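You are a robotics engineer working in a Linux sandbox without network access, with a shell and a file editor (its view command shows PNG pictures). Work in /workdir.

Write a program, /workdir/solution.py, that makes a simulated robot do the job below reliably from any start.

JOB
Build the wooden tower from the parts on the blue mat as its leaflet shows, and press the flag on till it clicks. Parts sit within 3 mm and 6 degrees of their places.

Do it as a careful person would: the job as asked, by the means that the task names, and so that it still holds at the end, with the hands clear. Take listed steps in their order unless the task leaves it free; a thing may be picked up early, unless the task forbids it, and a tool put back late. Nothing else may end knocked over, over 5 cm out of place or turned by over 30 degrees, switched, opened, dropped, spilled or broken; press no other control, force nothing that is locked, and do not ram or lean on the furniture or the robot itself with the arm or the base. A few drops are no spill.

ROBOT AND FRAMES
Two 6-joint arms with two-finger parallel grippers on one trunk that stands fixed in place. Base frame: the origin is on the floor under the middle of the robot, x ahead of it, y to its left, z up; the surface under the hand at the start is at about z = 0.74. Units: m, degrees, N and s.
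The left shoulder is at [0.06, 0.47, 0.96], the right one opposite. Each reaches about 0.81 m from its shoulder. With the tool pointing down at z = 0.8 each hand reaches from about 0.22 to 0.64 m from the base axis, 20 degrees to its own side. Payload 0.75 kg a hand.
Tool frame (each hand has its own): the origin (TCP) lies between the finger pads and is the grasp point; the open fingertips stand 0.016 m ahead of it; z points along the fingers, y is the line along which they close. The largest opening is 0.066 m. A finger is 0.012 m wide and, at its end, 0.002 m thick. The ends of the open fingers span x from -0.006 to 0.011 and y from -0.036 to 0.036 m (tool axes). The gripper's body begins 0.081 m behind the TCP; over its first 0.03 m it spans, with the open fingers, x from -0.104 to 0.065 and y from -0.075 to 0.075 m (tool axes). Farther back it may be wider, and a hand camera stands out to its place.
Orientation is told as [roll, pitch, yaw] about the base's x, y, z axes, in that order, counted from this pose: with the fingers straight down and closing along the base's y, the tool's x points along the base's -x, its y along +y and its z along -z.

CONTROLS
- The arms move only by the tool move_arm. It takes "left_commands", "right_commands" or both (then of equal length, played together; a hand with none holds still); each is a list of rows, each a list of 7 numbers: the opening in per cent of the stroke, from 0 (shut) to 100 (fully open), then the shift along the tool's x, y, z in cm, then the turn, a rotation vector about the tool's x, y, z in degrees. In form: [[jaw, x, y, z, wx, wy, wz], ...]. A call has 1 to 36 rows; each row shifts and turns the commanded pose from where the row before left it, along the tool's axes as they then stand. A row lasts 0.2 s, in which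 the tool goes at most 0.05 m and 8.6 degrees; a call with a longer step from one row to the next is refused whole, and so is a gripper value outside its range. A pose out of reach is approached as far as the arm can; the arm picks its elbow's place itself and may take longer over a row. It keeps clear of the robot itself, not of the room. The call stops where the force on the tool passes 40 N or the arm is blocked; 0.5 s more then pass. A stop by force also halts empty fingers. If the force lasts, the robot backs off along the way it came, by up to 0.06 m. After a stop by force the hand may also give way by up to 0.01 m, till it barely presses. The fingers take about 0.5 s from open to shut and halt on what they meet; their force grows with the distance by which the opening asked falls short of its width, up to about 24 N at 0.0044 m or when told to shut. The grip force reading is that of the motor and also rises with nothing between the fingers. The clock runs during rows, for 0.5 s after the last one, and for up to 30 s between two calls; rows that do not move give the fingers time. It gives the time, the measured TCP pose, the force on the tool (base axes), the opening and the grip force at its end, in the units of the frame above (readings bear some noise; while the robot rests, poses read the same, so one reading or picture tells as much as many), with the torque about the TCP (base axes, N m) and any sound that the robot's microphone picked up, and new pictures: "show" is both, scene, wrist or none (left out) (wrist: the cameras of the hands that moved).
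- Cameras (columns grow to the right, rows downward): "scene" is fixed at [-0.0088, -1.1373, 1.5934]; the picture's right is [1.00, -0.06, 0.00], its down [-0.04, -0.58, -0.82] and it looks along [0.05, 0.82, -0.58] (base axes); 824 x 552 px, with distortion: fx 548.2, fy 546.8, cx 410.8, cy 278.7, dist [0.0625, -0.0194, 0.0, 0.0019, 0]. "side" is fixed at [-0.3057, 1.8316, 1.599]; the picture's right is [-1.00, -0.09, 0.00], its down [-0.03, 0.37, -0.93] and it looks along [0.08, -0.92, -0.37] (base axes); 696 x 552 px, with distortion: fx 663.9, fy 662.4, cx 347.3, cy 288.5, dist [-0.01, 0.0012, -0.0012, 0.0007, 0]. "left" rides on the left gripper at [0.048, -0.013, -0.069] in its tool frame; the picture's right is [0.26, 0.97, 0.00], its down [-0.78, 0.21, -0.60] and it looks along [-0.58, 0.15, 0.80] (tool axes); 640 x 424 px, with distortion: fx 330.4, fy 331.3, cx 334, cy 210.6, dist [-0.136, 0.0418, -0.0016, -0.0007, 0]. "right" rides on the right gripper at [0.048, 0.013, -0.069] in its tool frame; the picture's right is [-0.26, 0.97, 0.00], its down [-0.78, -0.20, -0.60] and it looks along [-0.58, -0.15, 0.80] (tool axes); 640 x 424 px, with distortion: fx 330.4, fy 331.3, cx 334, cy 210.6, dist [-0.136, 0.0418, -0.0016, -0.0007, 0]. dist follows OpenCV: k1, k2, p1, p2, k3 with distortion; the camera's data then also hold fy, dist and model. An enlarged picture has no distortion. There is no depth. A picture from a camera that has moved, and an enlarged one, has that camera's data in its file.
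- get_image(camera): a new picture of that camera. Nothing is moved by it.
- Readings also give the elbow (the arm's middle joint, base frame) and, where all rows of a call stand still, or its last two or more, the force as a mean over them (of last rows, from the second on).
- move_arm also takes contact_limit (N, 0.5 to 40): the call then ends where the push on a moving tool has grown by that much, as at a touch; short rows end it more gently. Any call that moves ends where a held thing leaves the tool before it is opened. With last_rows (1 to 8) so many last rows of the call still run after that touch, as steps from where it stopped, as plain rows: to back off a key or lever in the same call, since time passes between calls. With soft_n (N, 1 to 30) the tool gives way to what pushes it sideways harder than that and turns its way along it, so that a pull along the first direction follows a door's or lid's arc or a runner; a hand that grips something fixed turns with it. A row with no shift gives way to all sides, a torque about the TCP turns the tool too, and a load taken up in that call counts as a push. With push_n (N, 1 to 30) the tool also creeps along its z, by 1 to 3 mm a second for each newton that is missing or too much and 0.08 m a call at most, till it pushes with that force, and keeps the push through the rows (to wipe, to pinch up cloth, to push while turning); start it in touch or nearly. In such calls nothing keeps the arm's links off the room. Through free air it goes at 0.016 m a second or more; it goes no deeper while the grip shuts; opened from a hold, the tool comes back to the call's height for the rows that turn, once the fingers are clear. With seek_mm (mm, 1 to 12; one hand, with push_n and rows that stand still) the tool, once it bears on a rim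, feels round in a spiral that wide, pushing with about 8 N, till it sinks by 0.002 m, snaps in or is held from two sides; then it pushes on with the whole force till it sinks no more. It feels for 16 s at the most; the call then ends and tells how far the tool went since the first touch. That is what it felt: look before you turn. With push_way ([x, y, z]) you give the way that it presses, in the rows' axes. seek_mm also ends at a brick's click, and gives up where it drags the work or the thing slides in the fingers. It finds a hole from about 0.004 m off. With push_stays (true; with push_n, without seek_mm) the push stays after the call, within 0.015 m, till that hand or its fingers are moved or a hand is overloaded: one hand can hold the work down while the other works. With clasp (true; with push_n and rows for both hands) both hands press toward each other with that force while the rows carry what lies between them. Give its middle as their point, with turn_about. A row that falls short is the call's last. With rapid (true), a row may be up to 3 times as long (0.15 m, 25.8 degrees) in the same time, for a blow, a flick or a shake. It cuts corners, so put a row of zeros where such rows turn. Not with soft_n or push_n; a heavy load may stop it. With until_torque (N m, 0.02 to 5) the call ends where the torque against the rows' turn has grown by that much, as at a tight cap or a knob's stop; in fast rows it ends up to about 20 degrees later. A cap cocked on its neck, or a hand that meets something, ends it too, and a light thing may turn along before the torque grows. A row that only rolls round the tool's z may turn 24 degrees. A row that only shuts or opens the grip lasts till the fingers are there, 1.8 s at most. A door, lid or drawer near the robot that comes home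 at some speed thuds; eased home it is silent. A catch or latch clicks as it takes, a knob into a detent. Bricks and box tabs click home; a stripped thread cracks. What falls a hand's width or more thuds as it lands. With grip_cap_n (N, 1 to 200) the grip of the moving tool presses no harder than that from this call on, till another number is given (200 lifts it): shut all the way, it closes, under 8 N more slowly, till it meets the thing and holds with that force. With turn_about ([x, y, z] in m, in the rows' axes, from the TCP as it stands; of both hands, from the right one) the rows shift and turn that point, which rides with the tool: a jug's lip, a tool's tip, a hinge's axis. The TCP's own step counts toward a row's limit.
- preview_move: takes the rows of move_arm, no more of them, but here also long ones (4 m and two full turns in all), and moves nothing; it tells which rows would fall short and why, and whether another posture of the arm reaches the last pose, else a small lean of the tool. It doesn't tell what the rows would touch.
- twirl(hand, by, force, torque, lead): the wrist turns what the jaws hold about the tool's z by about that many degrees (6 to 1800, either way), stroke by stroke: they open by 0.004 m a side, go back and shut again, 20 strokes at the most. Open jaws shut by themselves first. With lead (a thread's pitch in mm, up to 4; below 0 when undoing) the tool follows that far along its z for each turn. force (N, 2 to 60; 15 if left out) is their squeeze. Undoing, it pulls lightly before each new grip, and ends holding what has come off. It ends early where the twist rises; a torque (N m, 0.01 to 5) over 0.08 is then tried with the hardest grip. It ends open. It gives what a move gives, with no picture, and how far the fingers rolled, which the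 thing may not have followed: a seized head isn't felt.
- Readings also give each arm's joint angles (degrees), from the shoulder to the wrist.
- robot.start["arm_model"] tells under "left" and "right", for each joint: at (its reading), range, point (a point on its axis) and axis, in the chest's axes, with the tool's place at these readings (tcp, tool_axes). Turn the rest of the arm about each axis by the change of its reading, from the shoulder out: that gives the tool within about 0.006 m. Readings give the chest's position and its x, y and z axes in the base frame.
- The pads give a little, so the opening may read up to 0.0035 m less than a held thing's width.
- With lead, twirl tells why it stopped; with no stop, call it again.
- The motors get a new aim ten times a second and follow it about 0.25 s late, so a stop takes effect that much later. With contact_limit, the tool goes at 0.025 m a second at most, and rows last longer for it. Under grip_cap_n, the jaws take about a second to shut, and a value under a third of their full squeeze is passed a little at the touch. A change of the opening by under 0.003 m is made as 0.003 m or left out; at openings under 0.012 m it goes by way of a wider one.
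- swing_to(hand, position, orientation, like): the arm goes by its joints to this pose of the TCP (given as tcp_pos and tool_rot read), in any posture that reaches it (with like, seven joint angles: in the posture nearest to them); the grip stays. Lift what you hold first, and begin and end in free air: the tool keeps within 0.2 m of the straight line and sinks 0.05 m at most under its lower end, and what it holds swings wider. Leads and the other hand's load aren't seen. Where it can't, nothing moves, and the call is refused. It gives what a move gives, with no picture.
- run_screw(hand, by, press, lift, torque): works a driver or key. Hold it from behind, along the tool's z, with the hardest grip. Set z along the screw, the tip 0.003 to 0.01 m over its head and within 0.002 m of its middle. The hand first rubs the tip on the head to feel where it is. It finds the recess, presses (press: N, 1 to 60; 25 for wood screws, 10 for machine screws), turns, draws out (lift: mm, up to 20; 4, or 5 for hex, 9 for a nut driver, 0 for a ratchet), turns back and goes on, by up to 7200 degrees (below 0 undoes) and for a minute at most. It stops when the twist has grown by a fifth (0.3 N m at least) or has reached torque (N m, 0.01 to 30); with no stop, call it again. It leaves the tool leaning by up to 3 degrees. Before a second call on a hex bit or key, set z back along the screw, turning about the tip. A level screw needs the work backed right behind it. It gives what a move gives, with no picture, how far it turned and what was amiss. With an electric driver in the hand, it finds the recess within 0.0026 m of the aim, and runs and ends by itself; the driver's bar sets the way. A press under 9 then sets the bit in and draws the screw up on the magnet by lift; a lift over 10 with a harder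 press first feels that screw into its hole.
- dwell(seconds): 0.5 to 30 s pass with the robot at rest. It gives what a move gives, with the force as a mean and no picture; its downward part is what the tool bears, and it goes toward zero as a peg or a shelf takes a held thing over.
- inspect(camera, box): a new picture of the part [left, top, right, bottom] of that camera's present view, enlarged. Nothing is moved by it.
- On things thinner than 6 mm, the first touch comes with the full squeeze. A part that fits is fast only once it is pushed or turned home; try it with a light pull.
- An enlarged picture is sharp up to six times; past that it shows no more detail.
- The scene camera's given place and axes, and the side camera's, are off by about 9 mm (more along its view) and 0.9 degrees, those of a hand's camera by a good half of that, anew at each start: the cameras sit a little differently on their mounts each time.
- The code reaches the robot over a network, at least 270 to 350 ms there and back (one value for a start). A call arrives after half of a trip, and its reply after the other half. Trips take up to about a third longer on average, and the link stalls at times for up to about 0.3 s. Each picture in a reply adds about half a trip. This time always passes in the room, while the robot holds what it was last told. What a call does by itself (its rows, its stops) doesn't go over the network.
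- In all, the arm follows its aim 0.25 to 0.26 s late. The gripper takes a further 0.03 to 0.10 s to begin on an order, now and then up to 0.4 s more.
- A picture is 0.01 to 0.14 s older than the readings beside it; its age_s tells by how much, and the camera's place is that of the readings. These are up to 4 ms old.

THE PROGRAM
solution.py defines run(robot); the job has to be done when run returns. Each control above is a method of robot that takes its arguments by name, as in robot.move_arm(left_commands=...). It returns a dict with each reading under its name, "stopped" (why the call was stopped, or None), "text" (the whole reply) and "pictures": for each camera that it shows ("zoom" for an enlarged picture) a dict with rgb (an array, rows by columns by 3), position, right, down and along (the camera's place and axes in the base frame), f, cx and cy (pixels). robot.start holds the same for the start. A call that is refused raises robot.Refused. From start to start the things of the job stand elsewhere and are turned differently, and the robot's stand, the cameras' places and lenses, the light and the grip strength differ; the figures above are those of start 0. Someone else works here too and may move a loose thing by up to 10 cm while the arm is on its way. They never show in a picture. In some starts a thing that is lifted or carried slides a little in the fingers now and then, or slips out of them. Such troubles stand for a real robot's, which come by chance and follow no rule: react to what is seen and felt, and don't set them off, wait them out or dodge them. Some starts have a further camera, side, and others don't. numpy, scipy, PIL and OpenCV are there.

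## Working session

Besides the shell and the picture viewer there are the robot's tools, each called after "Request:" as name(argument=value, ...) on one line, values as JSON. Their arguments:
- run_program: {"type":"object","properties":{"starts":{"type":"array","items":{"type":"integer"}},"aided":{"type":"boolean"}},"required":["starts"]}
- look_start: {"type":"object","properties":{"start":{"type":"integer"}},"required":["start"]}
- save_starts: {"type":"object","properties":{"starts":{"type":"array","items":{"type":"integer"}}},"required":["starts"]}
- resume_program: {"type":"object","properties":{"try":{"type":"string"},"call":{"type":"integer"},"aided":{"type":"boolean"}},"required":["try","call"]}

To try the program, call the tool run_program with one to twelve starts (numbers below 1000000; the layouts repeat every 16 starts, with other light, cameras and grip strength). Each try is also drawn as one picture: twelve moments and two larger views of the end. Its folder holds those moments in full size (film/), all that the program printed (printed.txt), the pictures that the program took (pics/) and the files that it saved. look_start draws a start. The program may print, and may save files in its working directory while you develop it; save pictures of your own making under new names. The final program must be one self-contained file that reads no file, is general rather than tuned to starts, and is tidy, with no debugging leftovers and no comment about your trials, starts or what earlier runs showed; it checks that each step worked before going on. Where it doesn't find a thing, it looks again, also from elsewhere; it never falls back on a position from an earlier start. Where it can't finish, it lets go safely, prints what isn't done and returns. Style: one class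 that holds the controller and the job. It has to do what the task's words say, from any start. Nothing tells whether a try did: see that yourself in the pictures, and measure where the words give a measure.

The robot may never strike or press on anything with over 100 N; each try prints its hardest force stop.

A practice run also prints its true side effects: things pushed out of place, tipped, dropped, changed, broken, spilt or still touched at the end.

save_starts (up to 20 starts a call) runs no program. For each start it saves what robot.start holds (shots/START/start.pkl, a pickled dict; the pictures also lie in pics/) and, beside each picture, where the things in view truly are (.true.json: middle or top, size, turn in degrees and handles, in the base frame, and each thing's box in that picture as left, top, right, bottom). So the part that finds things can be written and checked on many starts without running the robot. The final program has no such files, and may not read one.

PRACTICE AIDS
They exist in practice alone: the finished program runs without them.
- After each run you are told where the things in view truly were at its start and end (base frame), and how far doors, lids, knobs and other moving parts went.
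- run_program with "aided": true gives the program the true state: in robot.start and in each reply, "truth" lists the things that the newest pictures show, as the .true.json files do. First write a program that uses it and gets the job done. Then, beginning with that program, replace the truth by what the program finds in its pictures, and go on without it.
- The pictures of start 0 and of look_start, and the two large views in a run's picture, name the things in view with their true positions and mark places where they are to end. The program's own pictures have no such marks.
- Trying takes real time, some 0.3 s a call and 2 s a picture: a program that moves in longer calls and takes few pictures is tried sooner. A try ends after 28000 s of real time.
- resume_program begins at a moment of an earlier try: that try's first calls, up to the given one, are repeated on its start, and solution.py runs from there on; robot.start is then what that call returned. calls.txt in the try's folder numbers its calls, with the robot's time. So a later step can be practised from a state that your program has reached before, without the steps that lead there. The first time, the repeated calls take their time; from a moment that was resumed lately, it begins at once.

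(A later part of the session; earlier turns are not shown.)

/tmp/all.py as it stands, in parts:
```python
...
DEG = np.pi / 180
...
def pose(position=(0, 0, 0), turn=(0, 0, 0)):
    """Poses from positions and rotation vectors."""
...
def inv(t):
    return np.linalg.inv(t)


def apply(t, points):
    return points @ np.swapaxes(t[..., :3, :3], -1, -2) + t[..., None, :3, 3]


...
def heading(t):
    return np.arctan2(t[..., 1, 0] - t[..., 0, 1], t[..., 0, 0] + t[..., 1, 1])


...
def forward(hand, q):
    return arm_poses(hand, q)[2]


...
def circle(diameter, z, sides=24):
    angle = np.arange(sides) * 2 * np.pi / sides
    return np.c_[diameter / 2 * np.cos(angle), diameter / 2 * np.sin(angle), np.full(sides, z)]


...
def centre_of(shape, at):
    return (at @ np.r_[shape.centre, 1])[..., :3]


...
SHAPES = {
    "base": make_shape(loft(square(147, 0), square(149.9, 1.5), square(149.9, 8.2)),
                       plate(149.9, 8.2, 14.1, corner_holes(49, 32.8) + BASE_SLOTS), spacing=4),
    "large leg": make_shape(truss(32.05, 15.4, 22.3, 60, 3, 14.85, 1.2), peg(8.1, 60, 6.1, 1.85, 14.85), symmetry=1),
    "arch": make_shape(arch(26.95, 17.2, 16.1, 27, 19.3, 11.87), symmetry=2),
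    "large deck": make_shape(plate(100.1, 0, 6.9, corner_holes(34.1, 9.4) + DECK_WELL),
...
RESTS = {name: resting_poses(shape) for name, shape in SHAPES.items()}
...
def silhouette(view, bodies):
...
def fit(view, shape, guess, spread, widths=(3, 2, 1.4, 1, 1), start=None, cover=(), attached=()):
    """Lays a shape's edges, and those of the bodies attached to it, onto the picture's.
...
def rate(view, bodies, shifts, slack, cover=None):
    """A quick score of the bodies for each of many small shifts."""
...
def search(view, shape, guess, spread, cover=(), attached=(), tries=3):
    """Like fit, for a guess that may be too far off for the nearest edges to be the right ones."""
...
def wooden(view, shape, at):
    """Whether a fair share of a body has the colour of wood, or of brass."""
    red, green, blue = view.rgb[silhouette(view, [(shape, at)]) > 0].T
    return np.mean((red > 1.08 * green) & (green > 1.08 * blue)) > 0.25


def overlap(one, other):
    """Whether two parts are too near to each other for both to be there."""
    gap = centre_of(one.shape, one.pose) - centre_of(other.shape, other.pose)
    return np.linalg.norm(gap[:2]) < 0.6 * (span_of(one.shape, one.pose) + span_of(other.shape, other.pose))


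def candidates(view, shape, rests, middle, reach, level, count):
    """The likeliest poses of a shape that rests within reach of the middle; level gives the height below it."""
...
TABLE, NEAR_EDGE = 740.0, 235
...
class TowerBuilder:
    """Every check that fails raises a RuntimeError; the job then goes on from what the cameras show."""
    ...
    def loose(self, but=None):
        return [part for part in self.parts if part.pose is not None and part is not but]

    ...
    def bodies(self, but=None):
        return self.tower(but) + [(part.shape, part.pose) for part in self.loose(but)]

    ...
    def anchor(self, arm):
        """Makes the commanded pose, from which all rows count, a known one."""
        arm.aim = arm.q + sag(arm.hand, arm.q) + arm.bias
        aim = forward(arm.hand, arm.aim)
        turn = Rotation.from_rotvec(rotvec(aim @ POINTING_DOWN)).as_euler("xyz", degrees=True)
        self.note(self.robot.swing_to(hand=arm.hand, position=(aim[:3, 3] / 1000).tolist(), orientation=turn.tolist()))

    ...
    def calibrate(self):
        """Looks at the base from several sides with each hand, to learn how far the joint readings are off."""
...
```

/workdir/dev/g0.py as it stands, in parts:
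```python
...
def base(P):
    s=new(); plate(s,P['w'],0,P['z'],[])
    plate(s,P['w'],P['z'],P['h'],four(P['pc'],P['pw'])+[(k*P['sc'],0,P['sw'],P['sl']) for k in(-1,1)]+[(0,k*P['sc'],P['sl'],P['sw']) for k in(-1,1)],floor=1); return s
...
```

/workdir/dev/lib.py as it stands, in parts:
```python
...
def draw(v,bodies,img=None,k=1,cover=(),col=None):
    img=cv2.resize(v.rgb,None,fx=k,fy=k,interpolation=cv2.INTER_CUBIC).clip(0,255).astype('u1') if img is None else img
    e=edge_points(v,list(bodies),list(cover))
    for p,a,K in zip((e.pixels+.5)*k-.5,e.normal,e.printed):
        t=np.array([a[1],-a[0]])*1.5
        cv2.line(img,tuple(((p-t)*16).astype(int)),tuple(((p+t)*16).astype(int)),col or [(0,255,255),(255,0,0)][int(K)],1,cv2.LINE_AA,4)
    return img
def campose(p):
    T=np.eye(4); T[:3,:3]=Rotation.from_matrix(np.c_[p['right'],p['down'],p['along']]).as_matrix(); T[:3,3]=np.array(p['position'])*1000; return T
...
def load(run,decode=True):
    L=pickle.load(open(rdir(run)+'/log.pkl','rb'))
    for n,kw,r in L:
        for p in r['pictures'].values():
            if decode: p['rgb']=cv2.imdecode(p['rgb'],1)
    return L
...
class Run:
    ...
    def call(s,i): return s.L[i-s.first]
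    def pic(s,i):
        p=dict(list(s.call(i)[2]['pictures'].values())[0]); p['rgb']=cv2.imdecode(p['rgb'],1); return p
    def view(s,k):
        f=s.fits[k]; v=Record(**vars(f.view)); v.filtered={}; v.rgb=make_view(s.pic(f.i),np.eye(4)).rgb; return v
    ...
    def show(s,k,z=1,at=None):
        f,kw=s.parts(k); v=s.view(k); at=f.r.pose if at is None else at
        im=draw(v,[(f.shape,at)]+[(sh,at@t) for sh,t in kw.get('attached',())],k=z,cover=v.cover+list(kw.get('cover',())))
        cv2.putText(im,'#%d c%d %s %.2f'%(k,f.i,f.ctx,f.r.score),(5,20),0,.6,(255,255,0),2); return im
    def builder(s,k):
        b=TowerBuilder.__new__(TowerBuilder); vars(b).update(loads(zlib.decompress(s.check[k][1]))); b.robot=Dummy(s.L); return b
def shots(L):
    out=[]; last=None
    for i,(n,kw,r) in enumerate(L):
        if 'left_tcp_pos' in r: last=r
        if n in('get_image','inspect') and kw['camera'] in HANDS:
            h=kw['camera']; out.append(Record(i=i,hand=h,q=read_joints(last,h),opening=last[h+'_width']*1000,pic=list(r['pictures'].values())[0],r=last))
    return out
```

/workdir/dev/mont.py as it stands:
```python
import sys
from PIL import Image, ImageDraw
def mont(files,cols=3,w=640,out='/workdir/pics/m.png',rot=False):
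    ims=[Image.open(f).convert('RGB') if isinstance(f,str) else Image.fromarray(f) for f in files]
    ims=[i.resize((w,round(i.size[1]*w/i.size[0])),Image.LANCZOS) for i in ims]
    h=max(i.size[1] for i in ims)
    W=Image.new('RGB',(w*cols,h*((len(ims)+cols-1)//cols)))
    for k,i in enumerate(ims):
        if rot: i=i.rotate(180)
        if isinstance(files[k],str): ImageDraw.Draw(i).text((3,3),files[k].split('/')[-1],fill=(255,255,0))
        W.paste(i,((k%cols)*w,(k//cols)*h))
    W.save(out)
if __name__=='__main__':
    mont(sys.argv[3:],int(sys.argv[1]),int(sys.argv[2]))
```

View /workdir/pics/m.png

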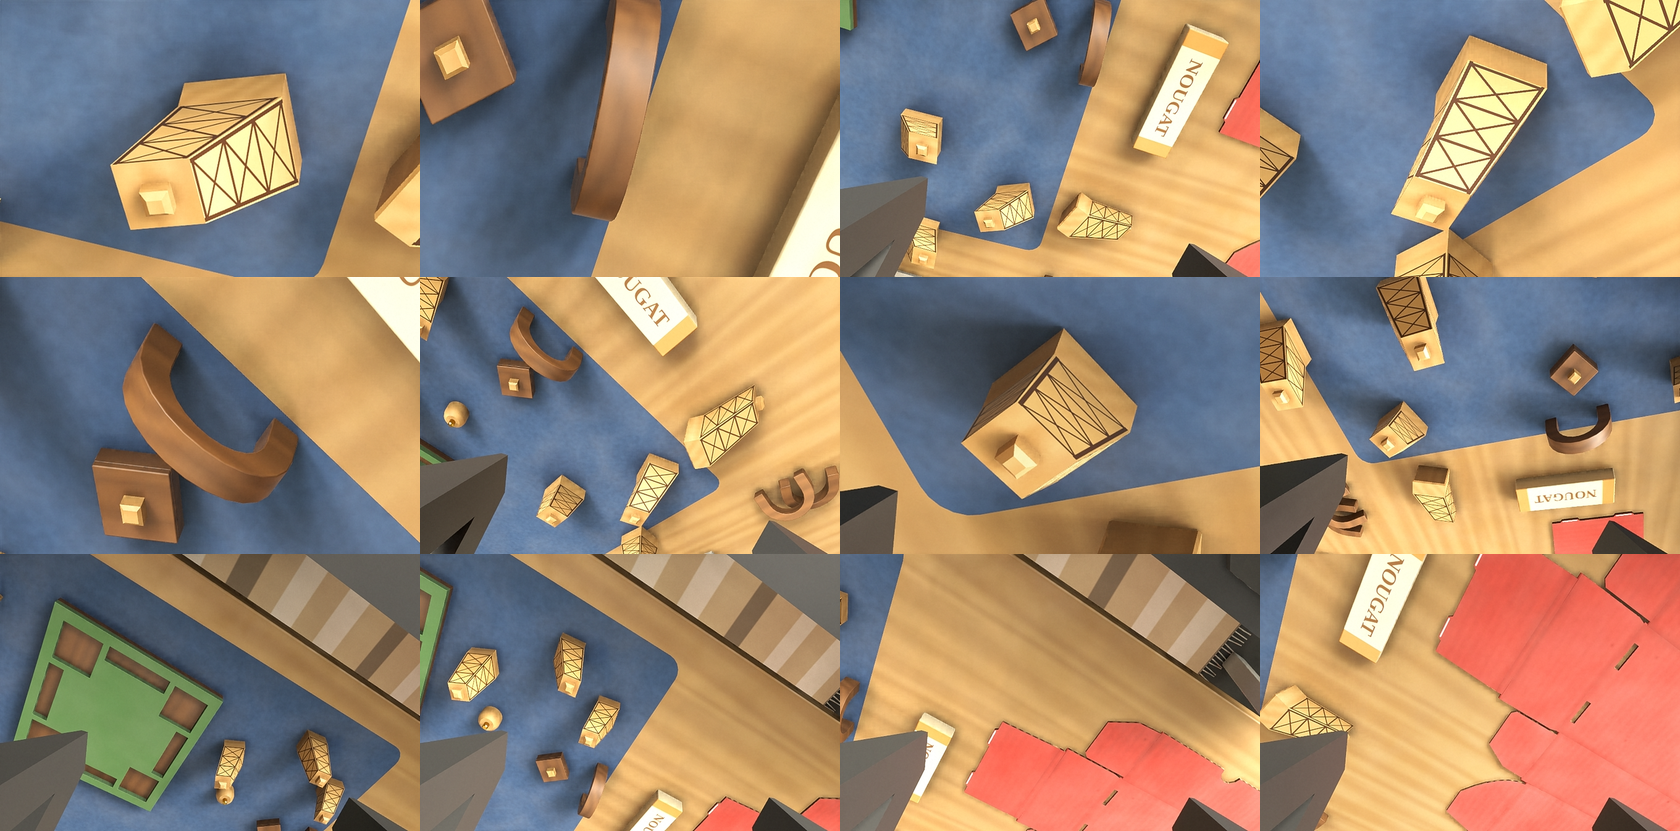

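```bash
cd /workdir; cat > /tmp/a.py <<'E'
exec(open('/workdir/dev/lib.py').read())
for n in SHAPES: print(n,[(t[2,:3]).round(2).tolist() for t in RESTS[n]])
A=Run('21.17'); b=A.builder(6); arm=b.arms['left']
S={s.i:s for s in shots(load('21.17'))}
ims=[]
for i in (156,160,163):
    s=S[i]; arm.q,arm.opening=s.q,s.opening; v=b.view(arm,s.pic); v.cover+=b.bodies()
    sh=SHAPES['large leg']; t0=time.time()
    c=candidates(v,sh,RESTS['large leg'],np.array([500,240,740.]),150,lambda sp:TABLE,18)
    F=[fit(v,sh,at,1.5*np.array([2,2,2,.05,.05,.05]),(2.5,2,1.4,1)) for at in c]
    print(i,time.time()-t0,[(centre_of(sh,f.pose)[:2].round().tolist(),round(f.score,2),f.pose[2,:3].round(1).tolist()) for f in F if np.linalg.norm(centre_of(sh,f.pose)[:2]-[562,304])<30])
    im=None
    for f in F:
        if np.linalg.norm(centre_of(sh,f.pose)[:2]-[562,304])<30: im=draw(v,[(sh,f.pose)],im)
    ims.append(im if im is not None else v.rgb.astype('u1'))
mont(ims,3,640)
E
python3 /tmp/a.py
```

```text
base [[0.0, 0.0, 1.0], [-0.0, 0.0, -1.0], [-1.0, 0.0, 0.0]]
large leg [[0.0, 0.0, 1.0], [0.0, 0.91, -0.4], [0.91, 0.0, -0.4], [0.0, -0.99, 0.17], [-0.99, 0.0, 0.17]]
arch [[0.0, 0.0, 1.0], [0.0, -1.0, 0.0], [-0.16, 0.0, -0.99]]
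large deck [[0.0, 0.0, 1.0], [-0.0, 0.0, -1.0], [-1.0, 0.0, 0.0]]
small leg [[0.0, 0.0, 1.0], [0.0, 0.94, -0.34], [0.94, 0.0, -0.34], [-0.99, 0.0, 0.13], [0.0, -0.99, 0.13]]
small deck [[0.0, 0.0, 1.0], [-0.0, 0.0, -1.0], [-1.0, 0.0, 0.0]]
wide shaft [[0.0, 0.0, 1.0], [-0.99, 0.0, -0.13], [-0.0, 0.0, -1.0]]
middle shaft [[0.0, 0.0, 1.0], [0.0, 0.99, -0.1], [-0.0, 0.0, -1.0]]
narrow shaft [[0.0, 0.0, 1.0], [0.0, 1.0, -0.07], [-0.0, 0.0, -1.0]]
cabin [[0.0, 0.0, 1.0], [0.56, 0.0, -0.83], [0.0, -1.0, 0.0]]
dome [[0.0, 0.0, 1.0], [0.61, -0.79, 0.0], [0.8, -0.1, -0.6], [-0.0, 0.0, -1.0]]
flag [[0.0, 0.0, 1.0], [-0.34, -0.94, -0.0], [-0.34, 0.94, 0.0], [0.61, -0.79, 0.0], [0.61, 0.79, 0.0], [-0.88, -0.12, 0.47], [-0.03, -0.03, -1.0]]
156 11.049187660217285 [([560.0, 305.0], np.float64(0.75), [-1.0, -0.0, 0.2]), ([556.0, 289.0], np.float64(0.47), [-1.0, 0.0, 0.1]), ([553.0, 322.0], np.float64(0.29), [-0.0, -0.1, 1.0]), ([581.0, 307.0], np.float64(0.45), [-0.2, -1.0, 0.1]), ([545.0, 304.0], np.float64(0.36), [0.0, 0.0, 1.0]), ([568.0, 314.0], np.float64(0.38), [-0.1, 0.9, -0.3]), ([540.0, 284.0], np.float64(0.26), [-0.1, -0.1, 1.0]), ([573.0, 285.0], np.float64(0.27), [-0.1, 0.9, -0.5])]
160 10.773947477340698 [([559.0, 307.0], np.float64(0.77), [-1.0, -0.0, 0.2]), ([578.0, 310.0], np.float64(0.39), [0.0, -1.0, 0.2]), ([558.0, 292.0], np.float64(0.42), [-1.0, 0.1, 0.3]), ([546.0, 314.0], np.float64(0.34), [-0.0, 0.0, 1.0]), ([562.0, 321.0], np.float64(0.44), [-1.0, 0.1, 0.2]), ([545.0, 328.0], np.float64(0.32), [0.0, -0.1, 1.0]), ([588.0, 297.0], np.float64(0.4), [0.9, 0.1, -0.4]), ([543.0, 295.0], np.float64(0.29), [0.1, 0.9, -0.4]), ([547.0, 281.0], np.float64(0.27), [0.1, 0.9, -0.5])]
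163 11.824208736419678 [([561.0, 307.0], np.float64(0.77), [-1.0, -0.0, 0.2]), ([551.0, 289.0], np.float64(0.4), [-0.1, 0.1, 1.0]), ([571.0, 301.0], np.float64(0.49), [0.0, -1.0, 0.2]), ([560.0, 320.0], np.float64(0.4), [-1.0, 0.0, 0.0]), ([565.0, 280.0], np.float64(0.23), [0.0, 0.8, -0.5])]
```

View /workdir/pics/m.png

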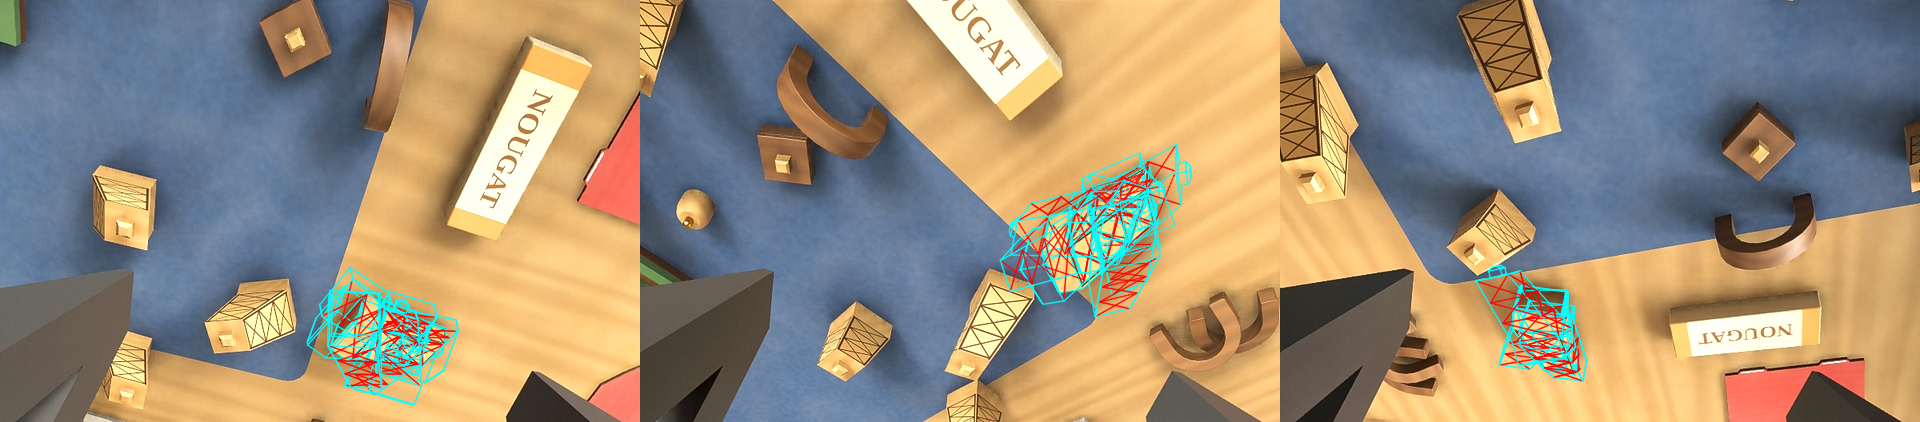

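```bash
cd /workdir; cat > /tmp/a.py <<'E'
exec(open('/workdir/dev/lib.py').read())
A=Run('21.17'); b=A.builder(6); arm=b.arms['left']
S={s.i:s for s in shots(load('21.17'))}
s=S[160]; arm.q,arm.opening=s.q,s.opening; v=b.view(arm,s.pic); v.cover+=b.bodies()
sh=SHAPES['large leg']
c=candidates(v,sh,RESTS['large leg'][4:],np.array([560,304,740.]),20,lambda sp:TABLE,1)
f=fit(v,sh,c[0],1.5*np.array([2,2,2,.05,.05,.05]),(2.5,2,1.4,1))
print(f.score,f.seen,wooden(v,sh,f.pose),[p.name for p in b.loose() if overlap(Record(shape=sh,pose=f.pose),p)])
px=v.rgb[silhouette(v,[(sh,f.pose)])>0]; print(np.percentile(px[:,0]/px[:,1],[10,50,75,90]),np.percentile(px[:,1]/px[:,2],[10,50,90]),np.median(px,0))
print([(p.name,p.pose[:2,3].round().tolist()) for p in b.loose() if p.name in('arch','large leg')])
A=Run('21.22'); 
ids=[i for i in range(len(A.L)) if A.call(i)[0]=='inspect' and i>25]
L=load('21.22'); S=shots(L); ims=[]
for s in S:
    T=forward(s.hand,s.q)@pose([48,0,-69]); P=campose(s.pic); l=apply(inv(P),np.array([[713,155,773.]]))[0]; px=l[:2]/l[2]*s.pic['f']+[s.pic['cx'],s.pic['cy']]
    if l[2]>0 and 0<px[0]<640 and 0<px[1]<424:
        im=s.pic['rgb'].copy(); cv2.circle(im,tuple(px.astype(int).tolist()),50,(255,0,0),2); cv2.putText(im,str(s.i),(5,30),0,1,(255,255,0),2); ims.append(im)
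print(len(ims)); mont(ims[-12:],4,440)
E
python3 /tmp/a.py
```

```text
0.7737896281225718 0.9482071713147411 True ['arch']
[1.07 1.17 1.27 1.42] [1.46 1.61 2.73] [254. 215. 134.]
[('large leg', [560.0, 223.0]), ('large leg', [518.0, 127.0]), ('large leg', [632.0, 133.0]), ('arch', [411.0, 251.0]), ('arch', [582.0, 292.0]), ('arch', [646.0, 319.0]), ('arch', [288.0, -152.0])]
15/tmp/a.py:9: RuntimeWarning: divide by zero encountered in divide
  px=v.rgb[silhouette(v,[(sh,f.pose)])>0]; print(np.percentile(px[:,0]/px[:,1],[10,50,75,90]),np.percentile(px[:,1]/px[:,2],[10,50,90]),np.median(px,0))
```

View /workdir/pics/m.png

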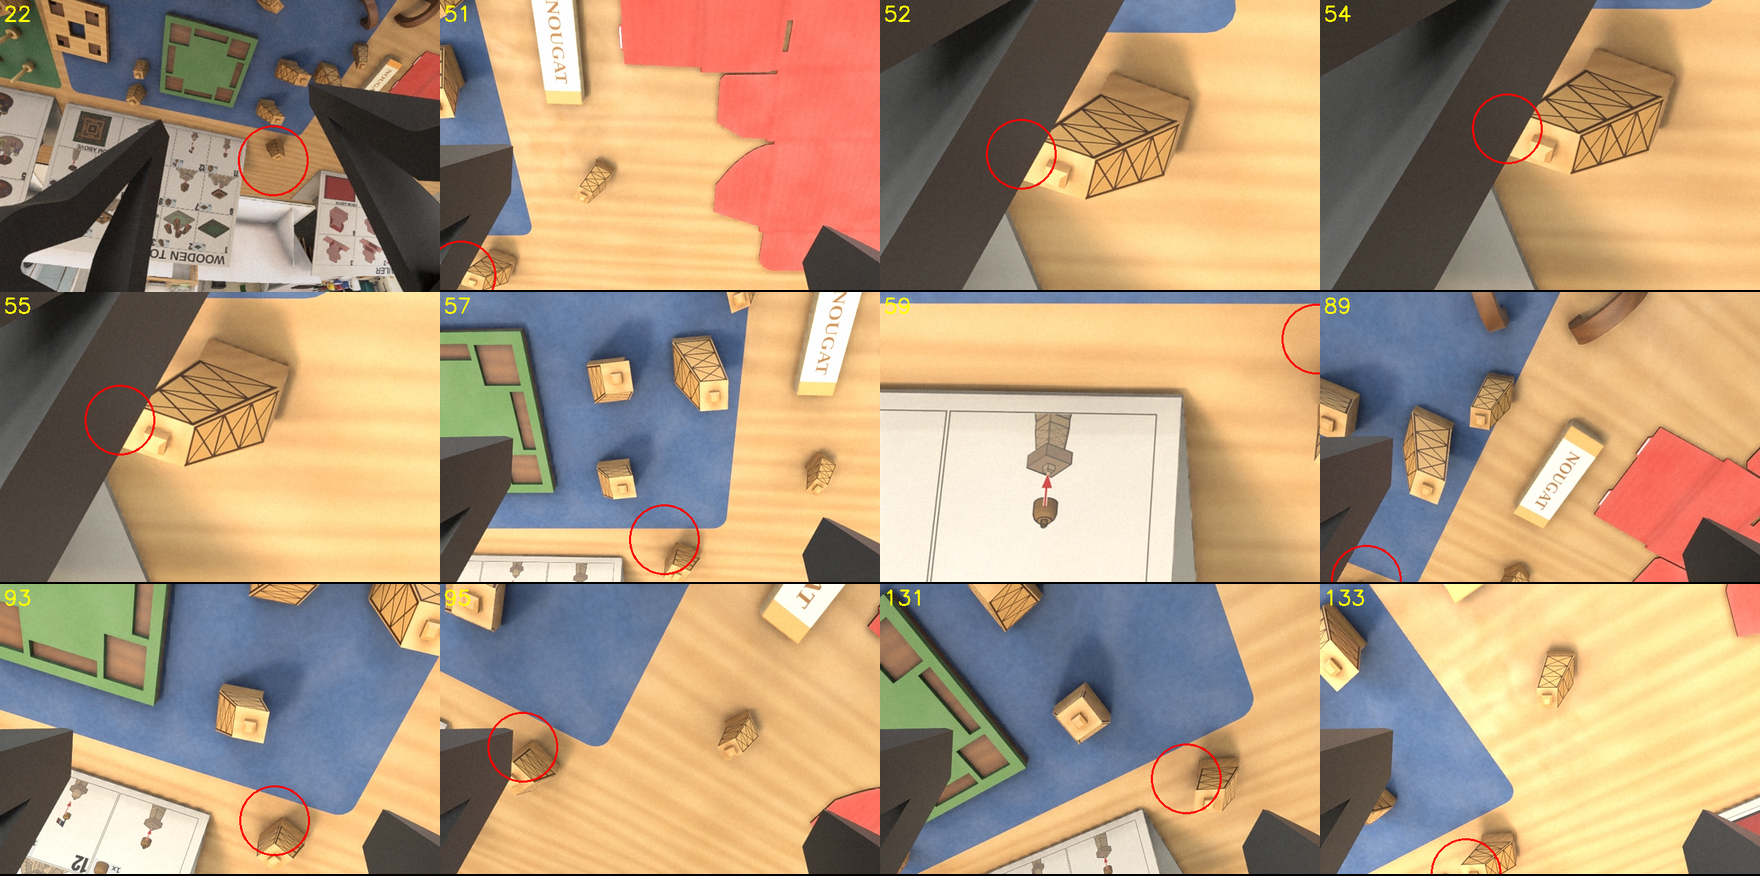

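```bash
cd /workdir; cat > /tmp/a.py <<'E'
exec(open('/workdir/dev/lib.py').read())
A=Run('21.22')
ks=[k for k,f in enumerate(A.fits) if np.linalg.norm(f.r.pose[:2,3]-[713,155])<45]
for k in ks: f=A.fits[k]; print(k,f.i,SHID[id(f.shape)],round(f.r.score,2),round(f.r.seen,2),f.r.pose[:3,3].round(),round(heading(f.r.pose)/DEG))
print([(f.i,SHID[id(f.shape)],round(f.r.score,2)) for f in A.fits if f.r.score>.6])
mont([A.show(k) for k in ks[:6]],3,560)
E
python3 /tmp/a.py | sed 's/np.float64//g'; python3 - <<'E'
import json,glob
th={}
for f in glob.glob('/workdir/shots/6/pics/*.true.json'):
    for t in json.load(open(f))['things']:
        if 'leg' in t['name']: th[(t['name'],tuple(t['centre']))]=t['yaw']
print(th)
E
```

```text
20 52 large leg 0.76 0.96 [721. 160. 737.] 155
21 52 large leg 0.41 0.9 [729. 146. 734.] 154
22 52 dome 0.35 0.93 [738. 157. 739.] 30
23 52 cabin 0.42 0.95 [717. 155. 737.] 52
24 52 flag 0.4 0.97 [738. 167. 748.] -162
32 55 dome 0.09 0.3 [743. 150. 741.] 61
33 55 flag 0.27 0.12 [754. 146. 746.] 165
[(36, 'arch', (0.83)), (37, 'arch', (0.82)), (38, 'large leg', (0.8)), (40, 'small leg', (0.77)), (41, 'small leg', (0.78)), (45, 'arch', (0.76)), (52, 'large leg', (0.76)), (53, 'small leg', (0.75)), (58, 'large leg', (0.8)), (63, 'arch', (0.82)), (63, 'arch', (0.63)), (64, 'small deck', (0.78)), (65, 'flag', (0.77)), (66, 'cabin', (0.78)), (67, 'small leg', (0.8)), (68, 'dome', (0.81)), (68, 'dome', (0.81)), (71, 'wide shaft', (0.82)), (74, 'large deck', (0.73)), (75, 'narrow shaft', (0.82)), (75, 'narrow shaft', (0.82)), (78, 'middle shaft', (0.82))]
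{('large tower leg', (0.605, 0.091, 0.773)): -84.0, ('large tower leg', (0.713, 0.155, 0.773)): -26.0, ('large tower leg', (0.51, 0.094, 0.773)): -84.0, ('large tower leg', (0.504, 0.168, 0.773)): -176.0, ('small tower leg', (0.6, 0.291, 0.766)): 60.0, ('small tower leg', (0.443, 0.196, 0.766)): 110.0, ('small tower leg', (0.416, -0.068, 0.766)): 65.0, ('small tower leg', (0.413, 0.012, 0.766)): -119.0}
```

View /workdir/pics/m.png

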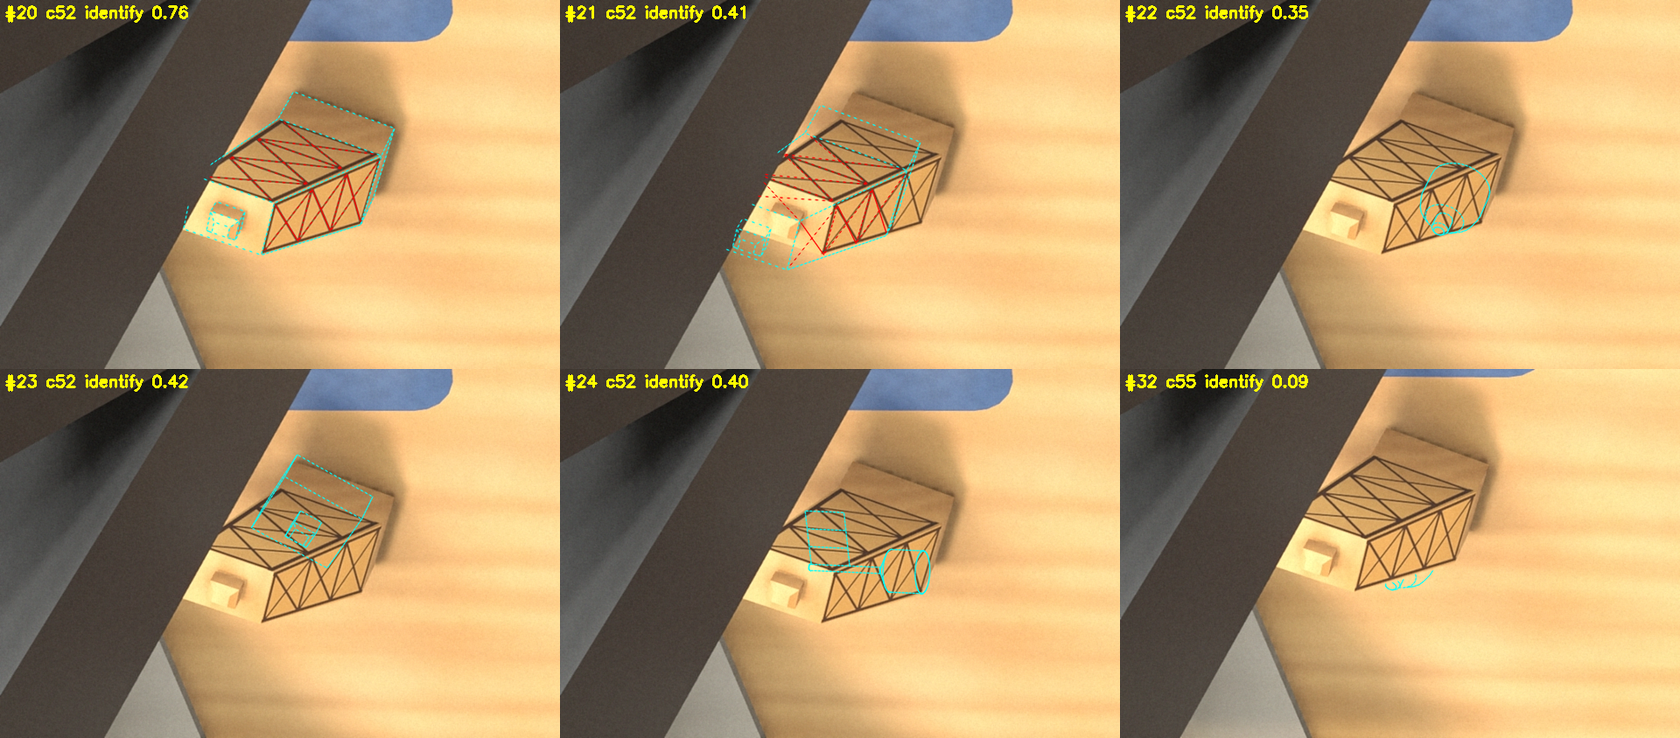

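```bash
cd /workdir; cat > /tmp/a.py <<'E'
exec(open('/workdir/dev/lib.py').read())
A=Run('21.22')
print([(f.i,f.r.pose[:3,3].round().tolist(),round(heading(f.r.pose)/DEG)) for f in A.fits if f.r.score>.6 and f.shape is SHAPES['large leg']])
print([(k,f.i,round(f.r.score,2),f.r.pose[:3,3].round().tolist(),round(heading(f.r.pose)/DEG)) for k,f in enumerate(A.fits) if f.r.score<.6 and f.shape is SHAPES['large leg']])
ids=[i for i in range(30,135) if A.call(i)[0]=='inspect' and A.call(i)[1]['box']==[174,0,494,212] and A.call(i)[1]['camera']=='left']
print(ids)
ims=[]
for i in ids[:16]:
    im=A.pic(i)['rgb'].copy(); cv2.putText(im,str(i),(5,30),0,1,(255,255,0),2); ims.append(im)
mont(ims,4,440)
E
python3 /tmp/a.py | sed 's/np.float64//g'
```

```text
[(38, [498.0, 167.0, 740.0], 5), (52, [721.0, 160.0, 737.0], 155), (58, [612.0, 89.0, 740.0], 97)]
[(21, 52, (0.41), [729.0, 146.0, 734.0], 154)]
[35, 44, 51, 57, 81, 83, 85, 87, 89, 91, 93, 95, 97, 119, 121, 123, 125, 127, 129, 131, 133]
```

View /workdir/pics/m.png

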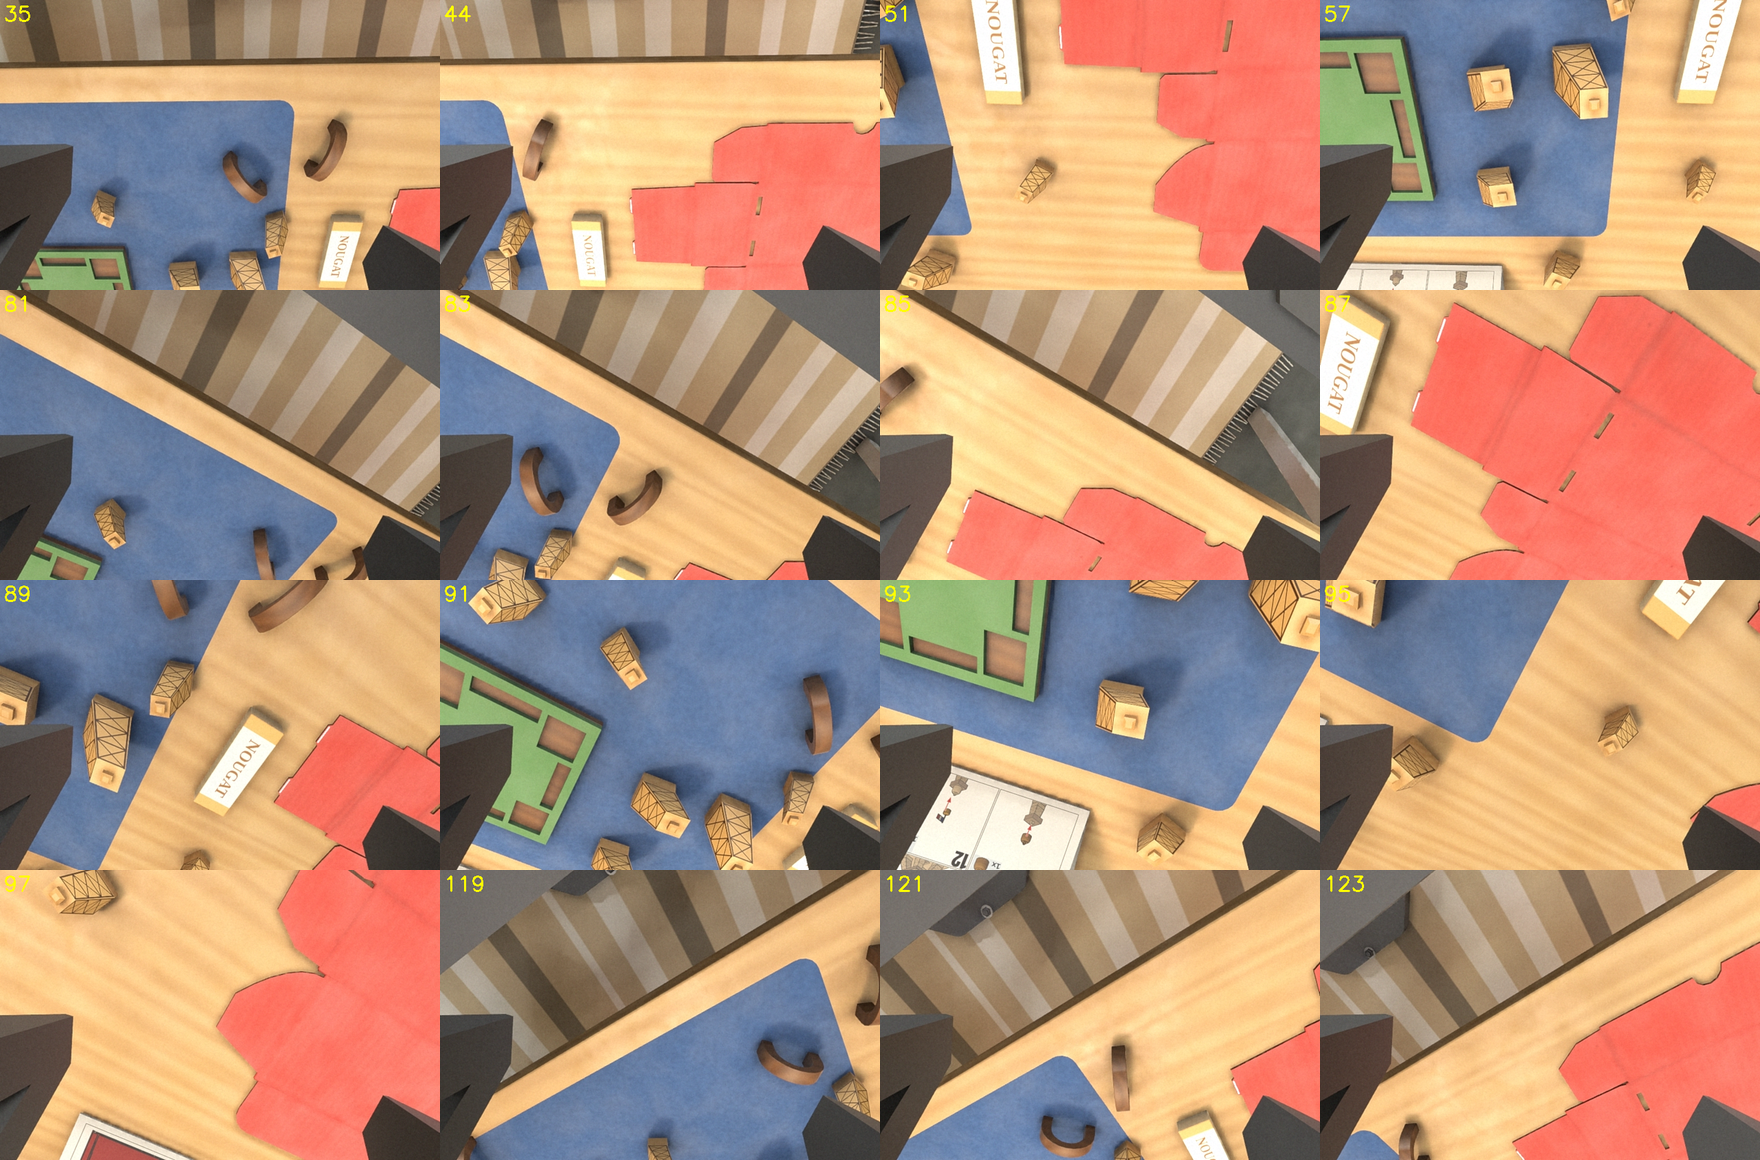

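```bash
cd /workdir; cat >> dev/lib.py <<'E'
class Halt(Exception): pass
class Replay:
    class Refused(Exception): pass
    def __init__(s,L,stop=10**9): s.L=L; s.start=L[0][2]; s.i=0; s.stop=stop
    def __getattr__(s,name):
        def call(**kw):
            s.i+=1
            if s.i>=s.stop: raise Halt
            assert s.L[s.i][0]==name,(s.i,name,s.L[s.i][0]); return s.L[s.i][2]
        return call
def calibrated(run):
    L=load(run); b=TowerBuilder(Replay(L))
    for a in b.arms.values(): b.anchor(a); a.parked=False
    b.calibrate(); return b,L
E
cat > /tmp/a.py <<'E'
exec(open('/workdir/dev/lib.py').read())
b,L=calibrated('21.22'); S={s.i:s for s in shots(L)}; arm=b.arms['left']; sh=SHAPES['large leg']
print(b.base.pose[:3,3],heading(b.base.pose)/DEG)
ims=[]
for i in (57,91,129):
    s=S[i]; arm.q,arm.opening=s.q,s.opening; v=b.view(arm,s.pic); v.cover+=b.bodies()
    at=pose([517,92,740],96*DEG*Z); f=search(v,sh,at,[3,3,2,.01,.01,.05]); print(i,f.score,f.seen,f.pose[:3,3],wooden(v,sh,f.pose),rate(v,[(sh,f.pose)],np.zeros((1,3)),3))
    ims.append(draw(v,[(sh,f.pose)]))
    tg={57:(590,135),91:(470,70),129:(470,70)}[i]
    c=candidates(v,sh,RESTS['large leg'][:1],np.array([*tg,740.]),250,lambda sp:TABLE,18)
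    print([(t[:2,3].round().tolist(),round(heading(t)/DEG),round(fit(v,sh,t,1.5*np.array([2,2,2,.01,.01,.05]),(2.5,2,1.4,1)).score,2)) for t in c if np.linalg.norm(t[:2,3]-at[:2,3])<30])
mont(ims,3,640)
E
python3 /tmp/a.py | sed 's/np.float64//g'
```

```text
[552.61 -55.37 740.4 ] 0.8598300821757742
57 0.7273767572137753 0.8606811145510835 [516.77  88.43 740.45] True [0.67]
[([516.0, 89.0], 98, (0.72))]
91 0.7490117953727585 0.9832985386221295 [516.76  89.12 739.32] True [0.68]
[([517.0, 87.0], 92, (0.75)), ([504.0, 86.0], 176, (0.35)), ([523.0, 104.0], 109, (0.31)), ([530.0, 92.0], -83, (0.28))]
129 0.6727654455279279 0.9343832020997376 [517.22  89.43 740.34] True [0.7]
[([517.0, 90.0], 92, (0.67)), ([503.0, 83.0], 109, (0.32)), ([526.0, 89.0], 0, (0.29)), ([501.0, 106.0], 160, (0.18))]
```

View /workdir/pics/m.png

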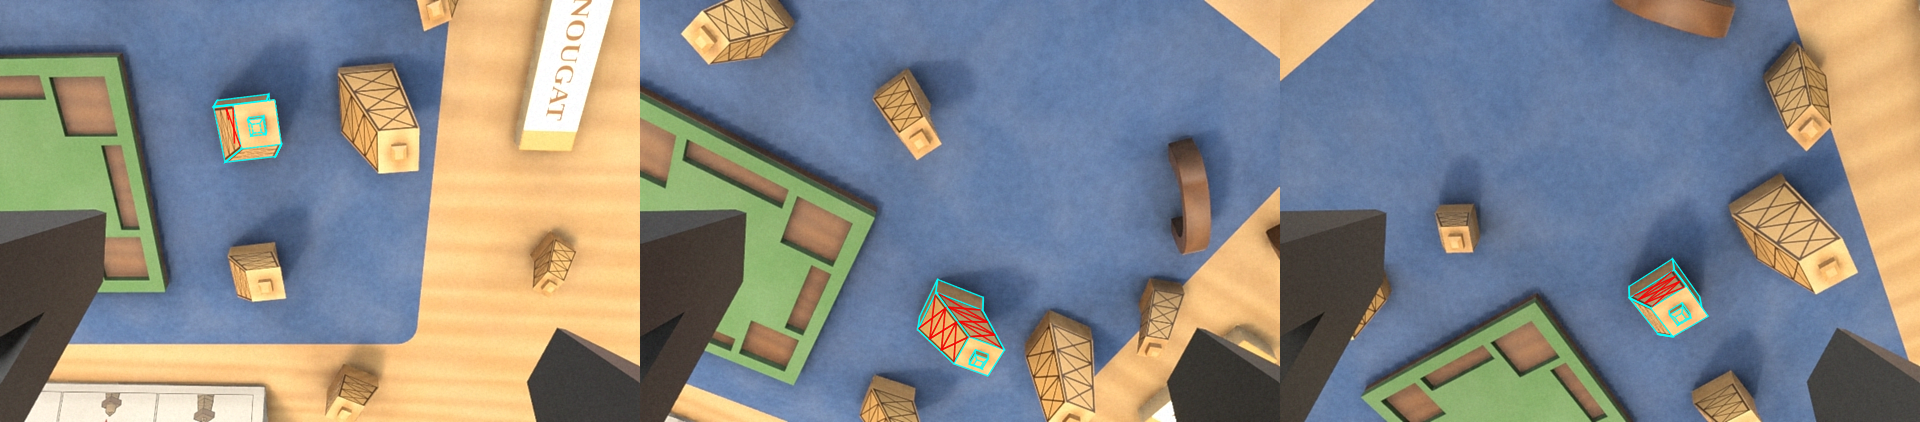

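```bash
cd /workdir; cat > /tmp/a.py <<'E'
exec(open('/workdir/dev/lib.py').read())
A=Run('21.22')
for k,f in enumerate(A.fits):
    if f.r.score>.55 or np.linalg.norm(f.r.pose[:2,3]-[517,90])<50: print(k,f.i,SHID[id(f.shape)],round(f.r.score,2),round(f.r.seen,2),f.r.pose[:3,3].round().tolist())
E
python3 /tmp/a.py | sed 's/np.float64//g' | head -24
```

```text
0 36 arch 0.83 0.91 [381.0, 164.0, 737.0]
1 37 arch 0.82 0.92 [353.0, 240.0, 738.0]
2 38 large leg 0.8 0.98 [498.0, 167.0, 740.0]
10 40 small leg 0.77 0.98 [436.0, 202.0, 742.0]
11 41 small leg 0.78 0.98 [415.0, 12.0, 739.0]
13 42 middle shaft 0.41 0.95 [508.0, 98.0, 739.0]
14 42 cabin 0.54 0.95 [514.0, 97.0, 741.0]
15 45 arch 0.76 0.42 [503.0, 116.0, 743.0]
20 52 large leg 0.76 0.96 [721.0, 160.0, 737.0]
25 53 small leg 0.75 0.91 [596.0, 297.0, 740.0]
34 58 large leg 0.8 0.89 [612.0, 89.0, 740.0]
37 63 arch 0.82 0.83 [334.0, -172.0, 741.0]
38 63 arch 0.63 0.82 [340.0, -173.0, 740.0]
39 63 arch 0.58 0.83 [321.0, -168.0, 741.0]
40 64 small deck 0.78 0.57 [428.0, -218.0, 738.0]
41 65 flag 0.77 0.99 [342.0, -341.0, 742.0]
43 66 cabin 0.78 0.95 [402.0, -324.0, 740.0]
44 67 small leg 0.8 0.97 [416.0, -67.0, 740.0]
49 68 dome 0.81 0.96 [411.0, -122.0, 739.0]
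50 68 dome 0.81 0.96 [410.0, -122.0, 740.0]
51 71 wide shaft 0.82 0.97 [512.0, -364.0, 741.0]
52 74 large deck 0.73 0.68 [535.0, -275.0, 737.0]
53 75 narrow shaft 0.82 0.85 [579.0, -166.0, 739.0]
54 75 narrow shaft 0.82 0.85 [578.0, -168.0, 742.0]
```

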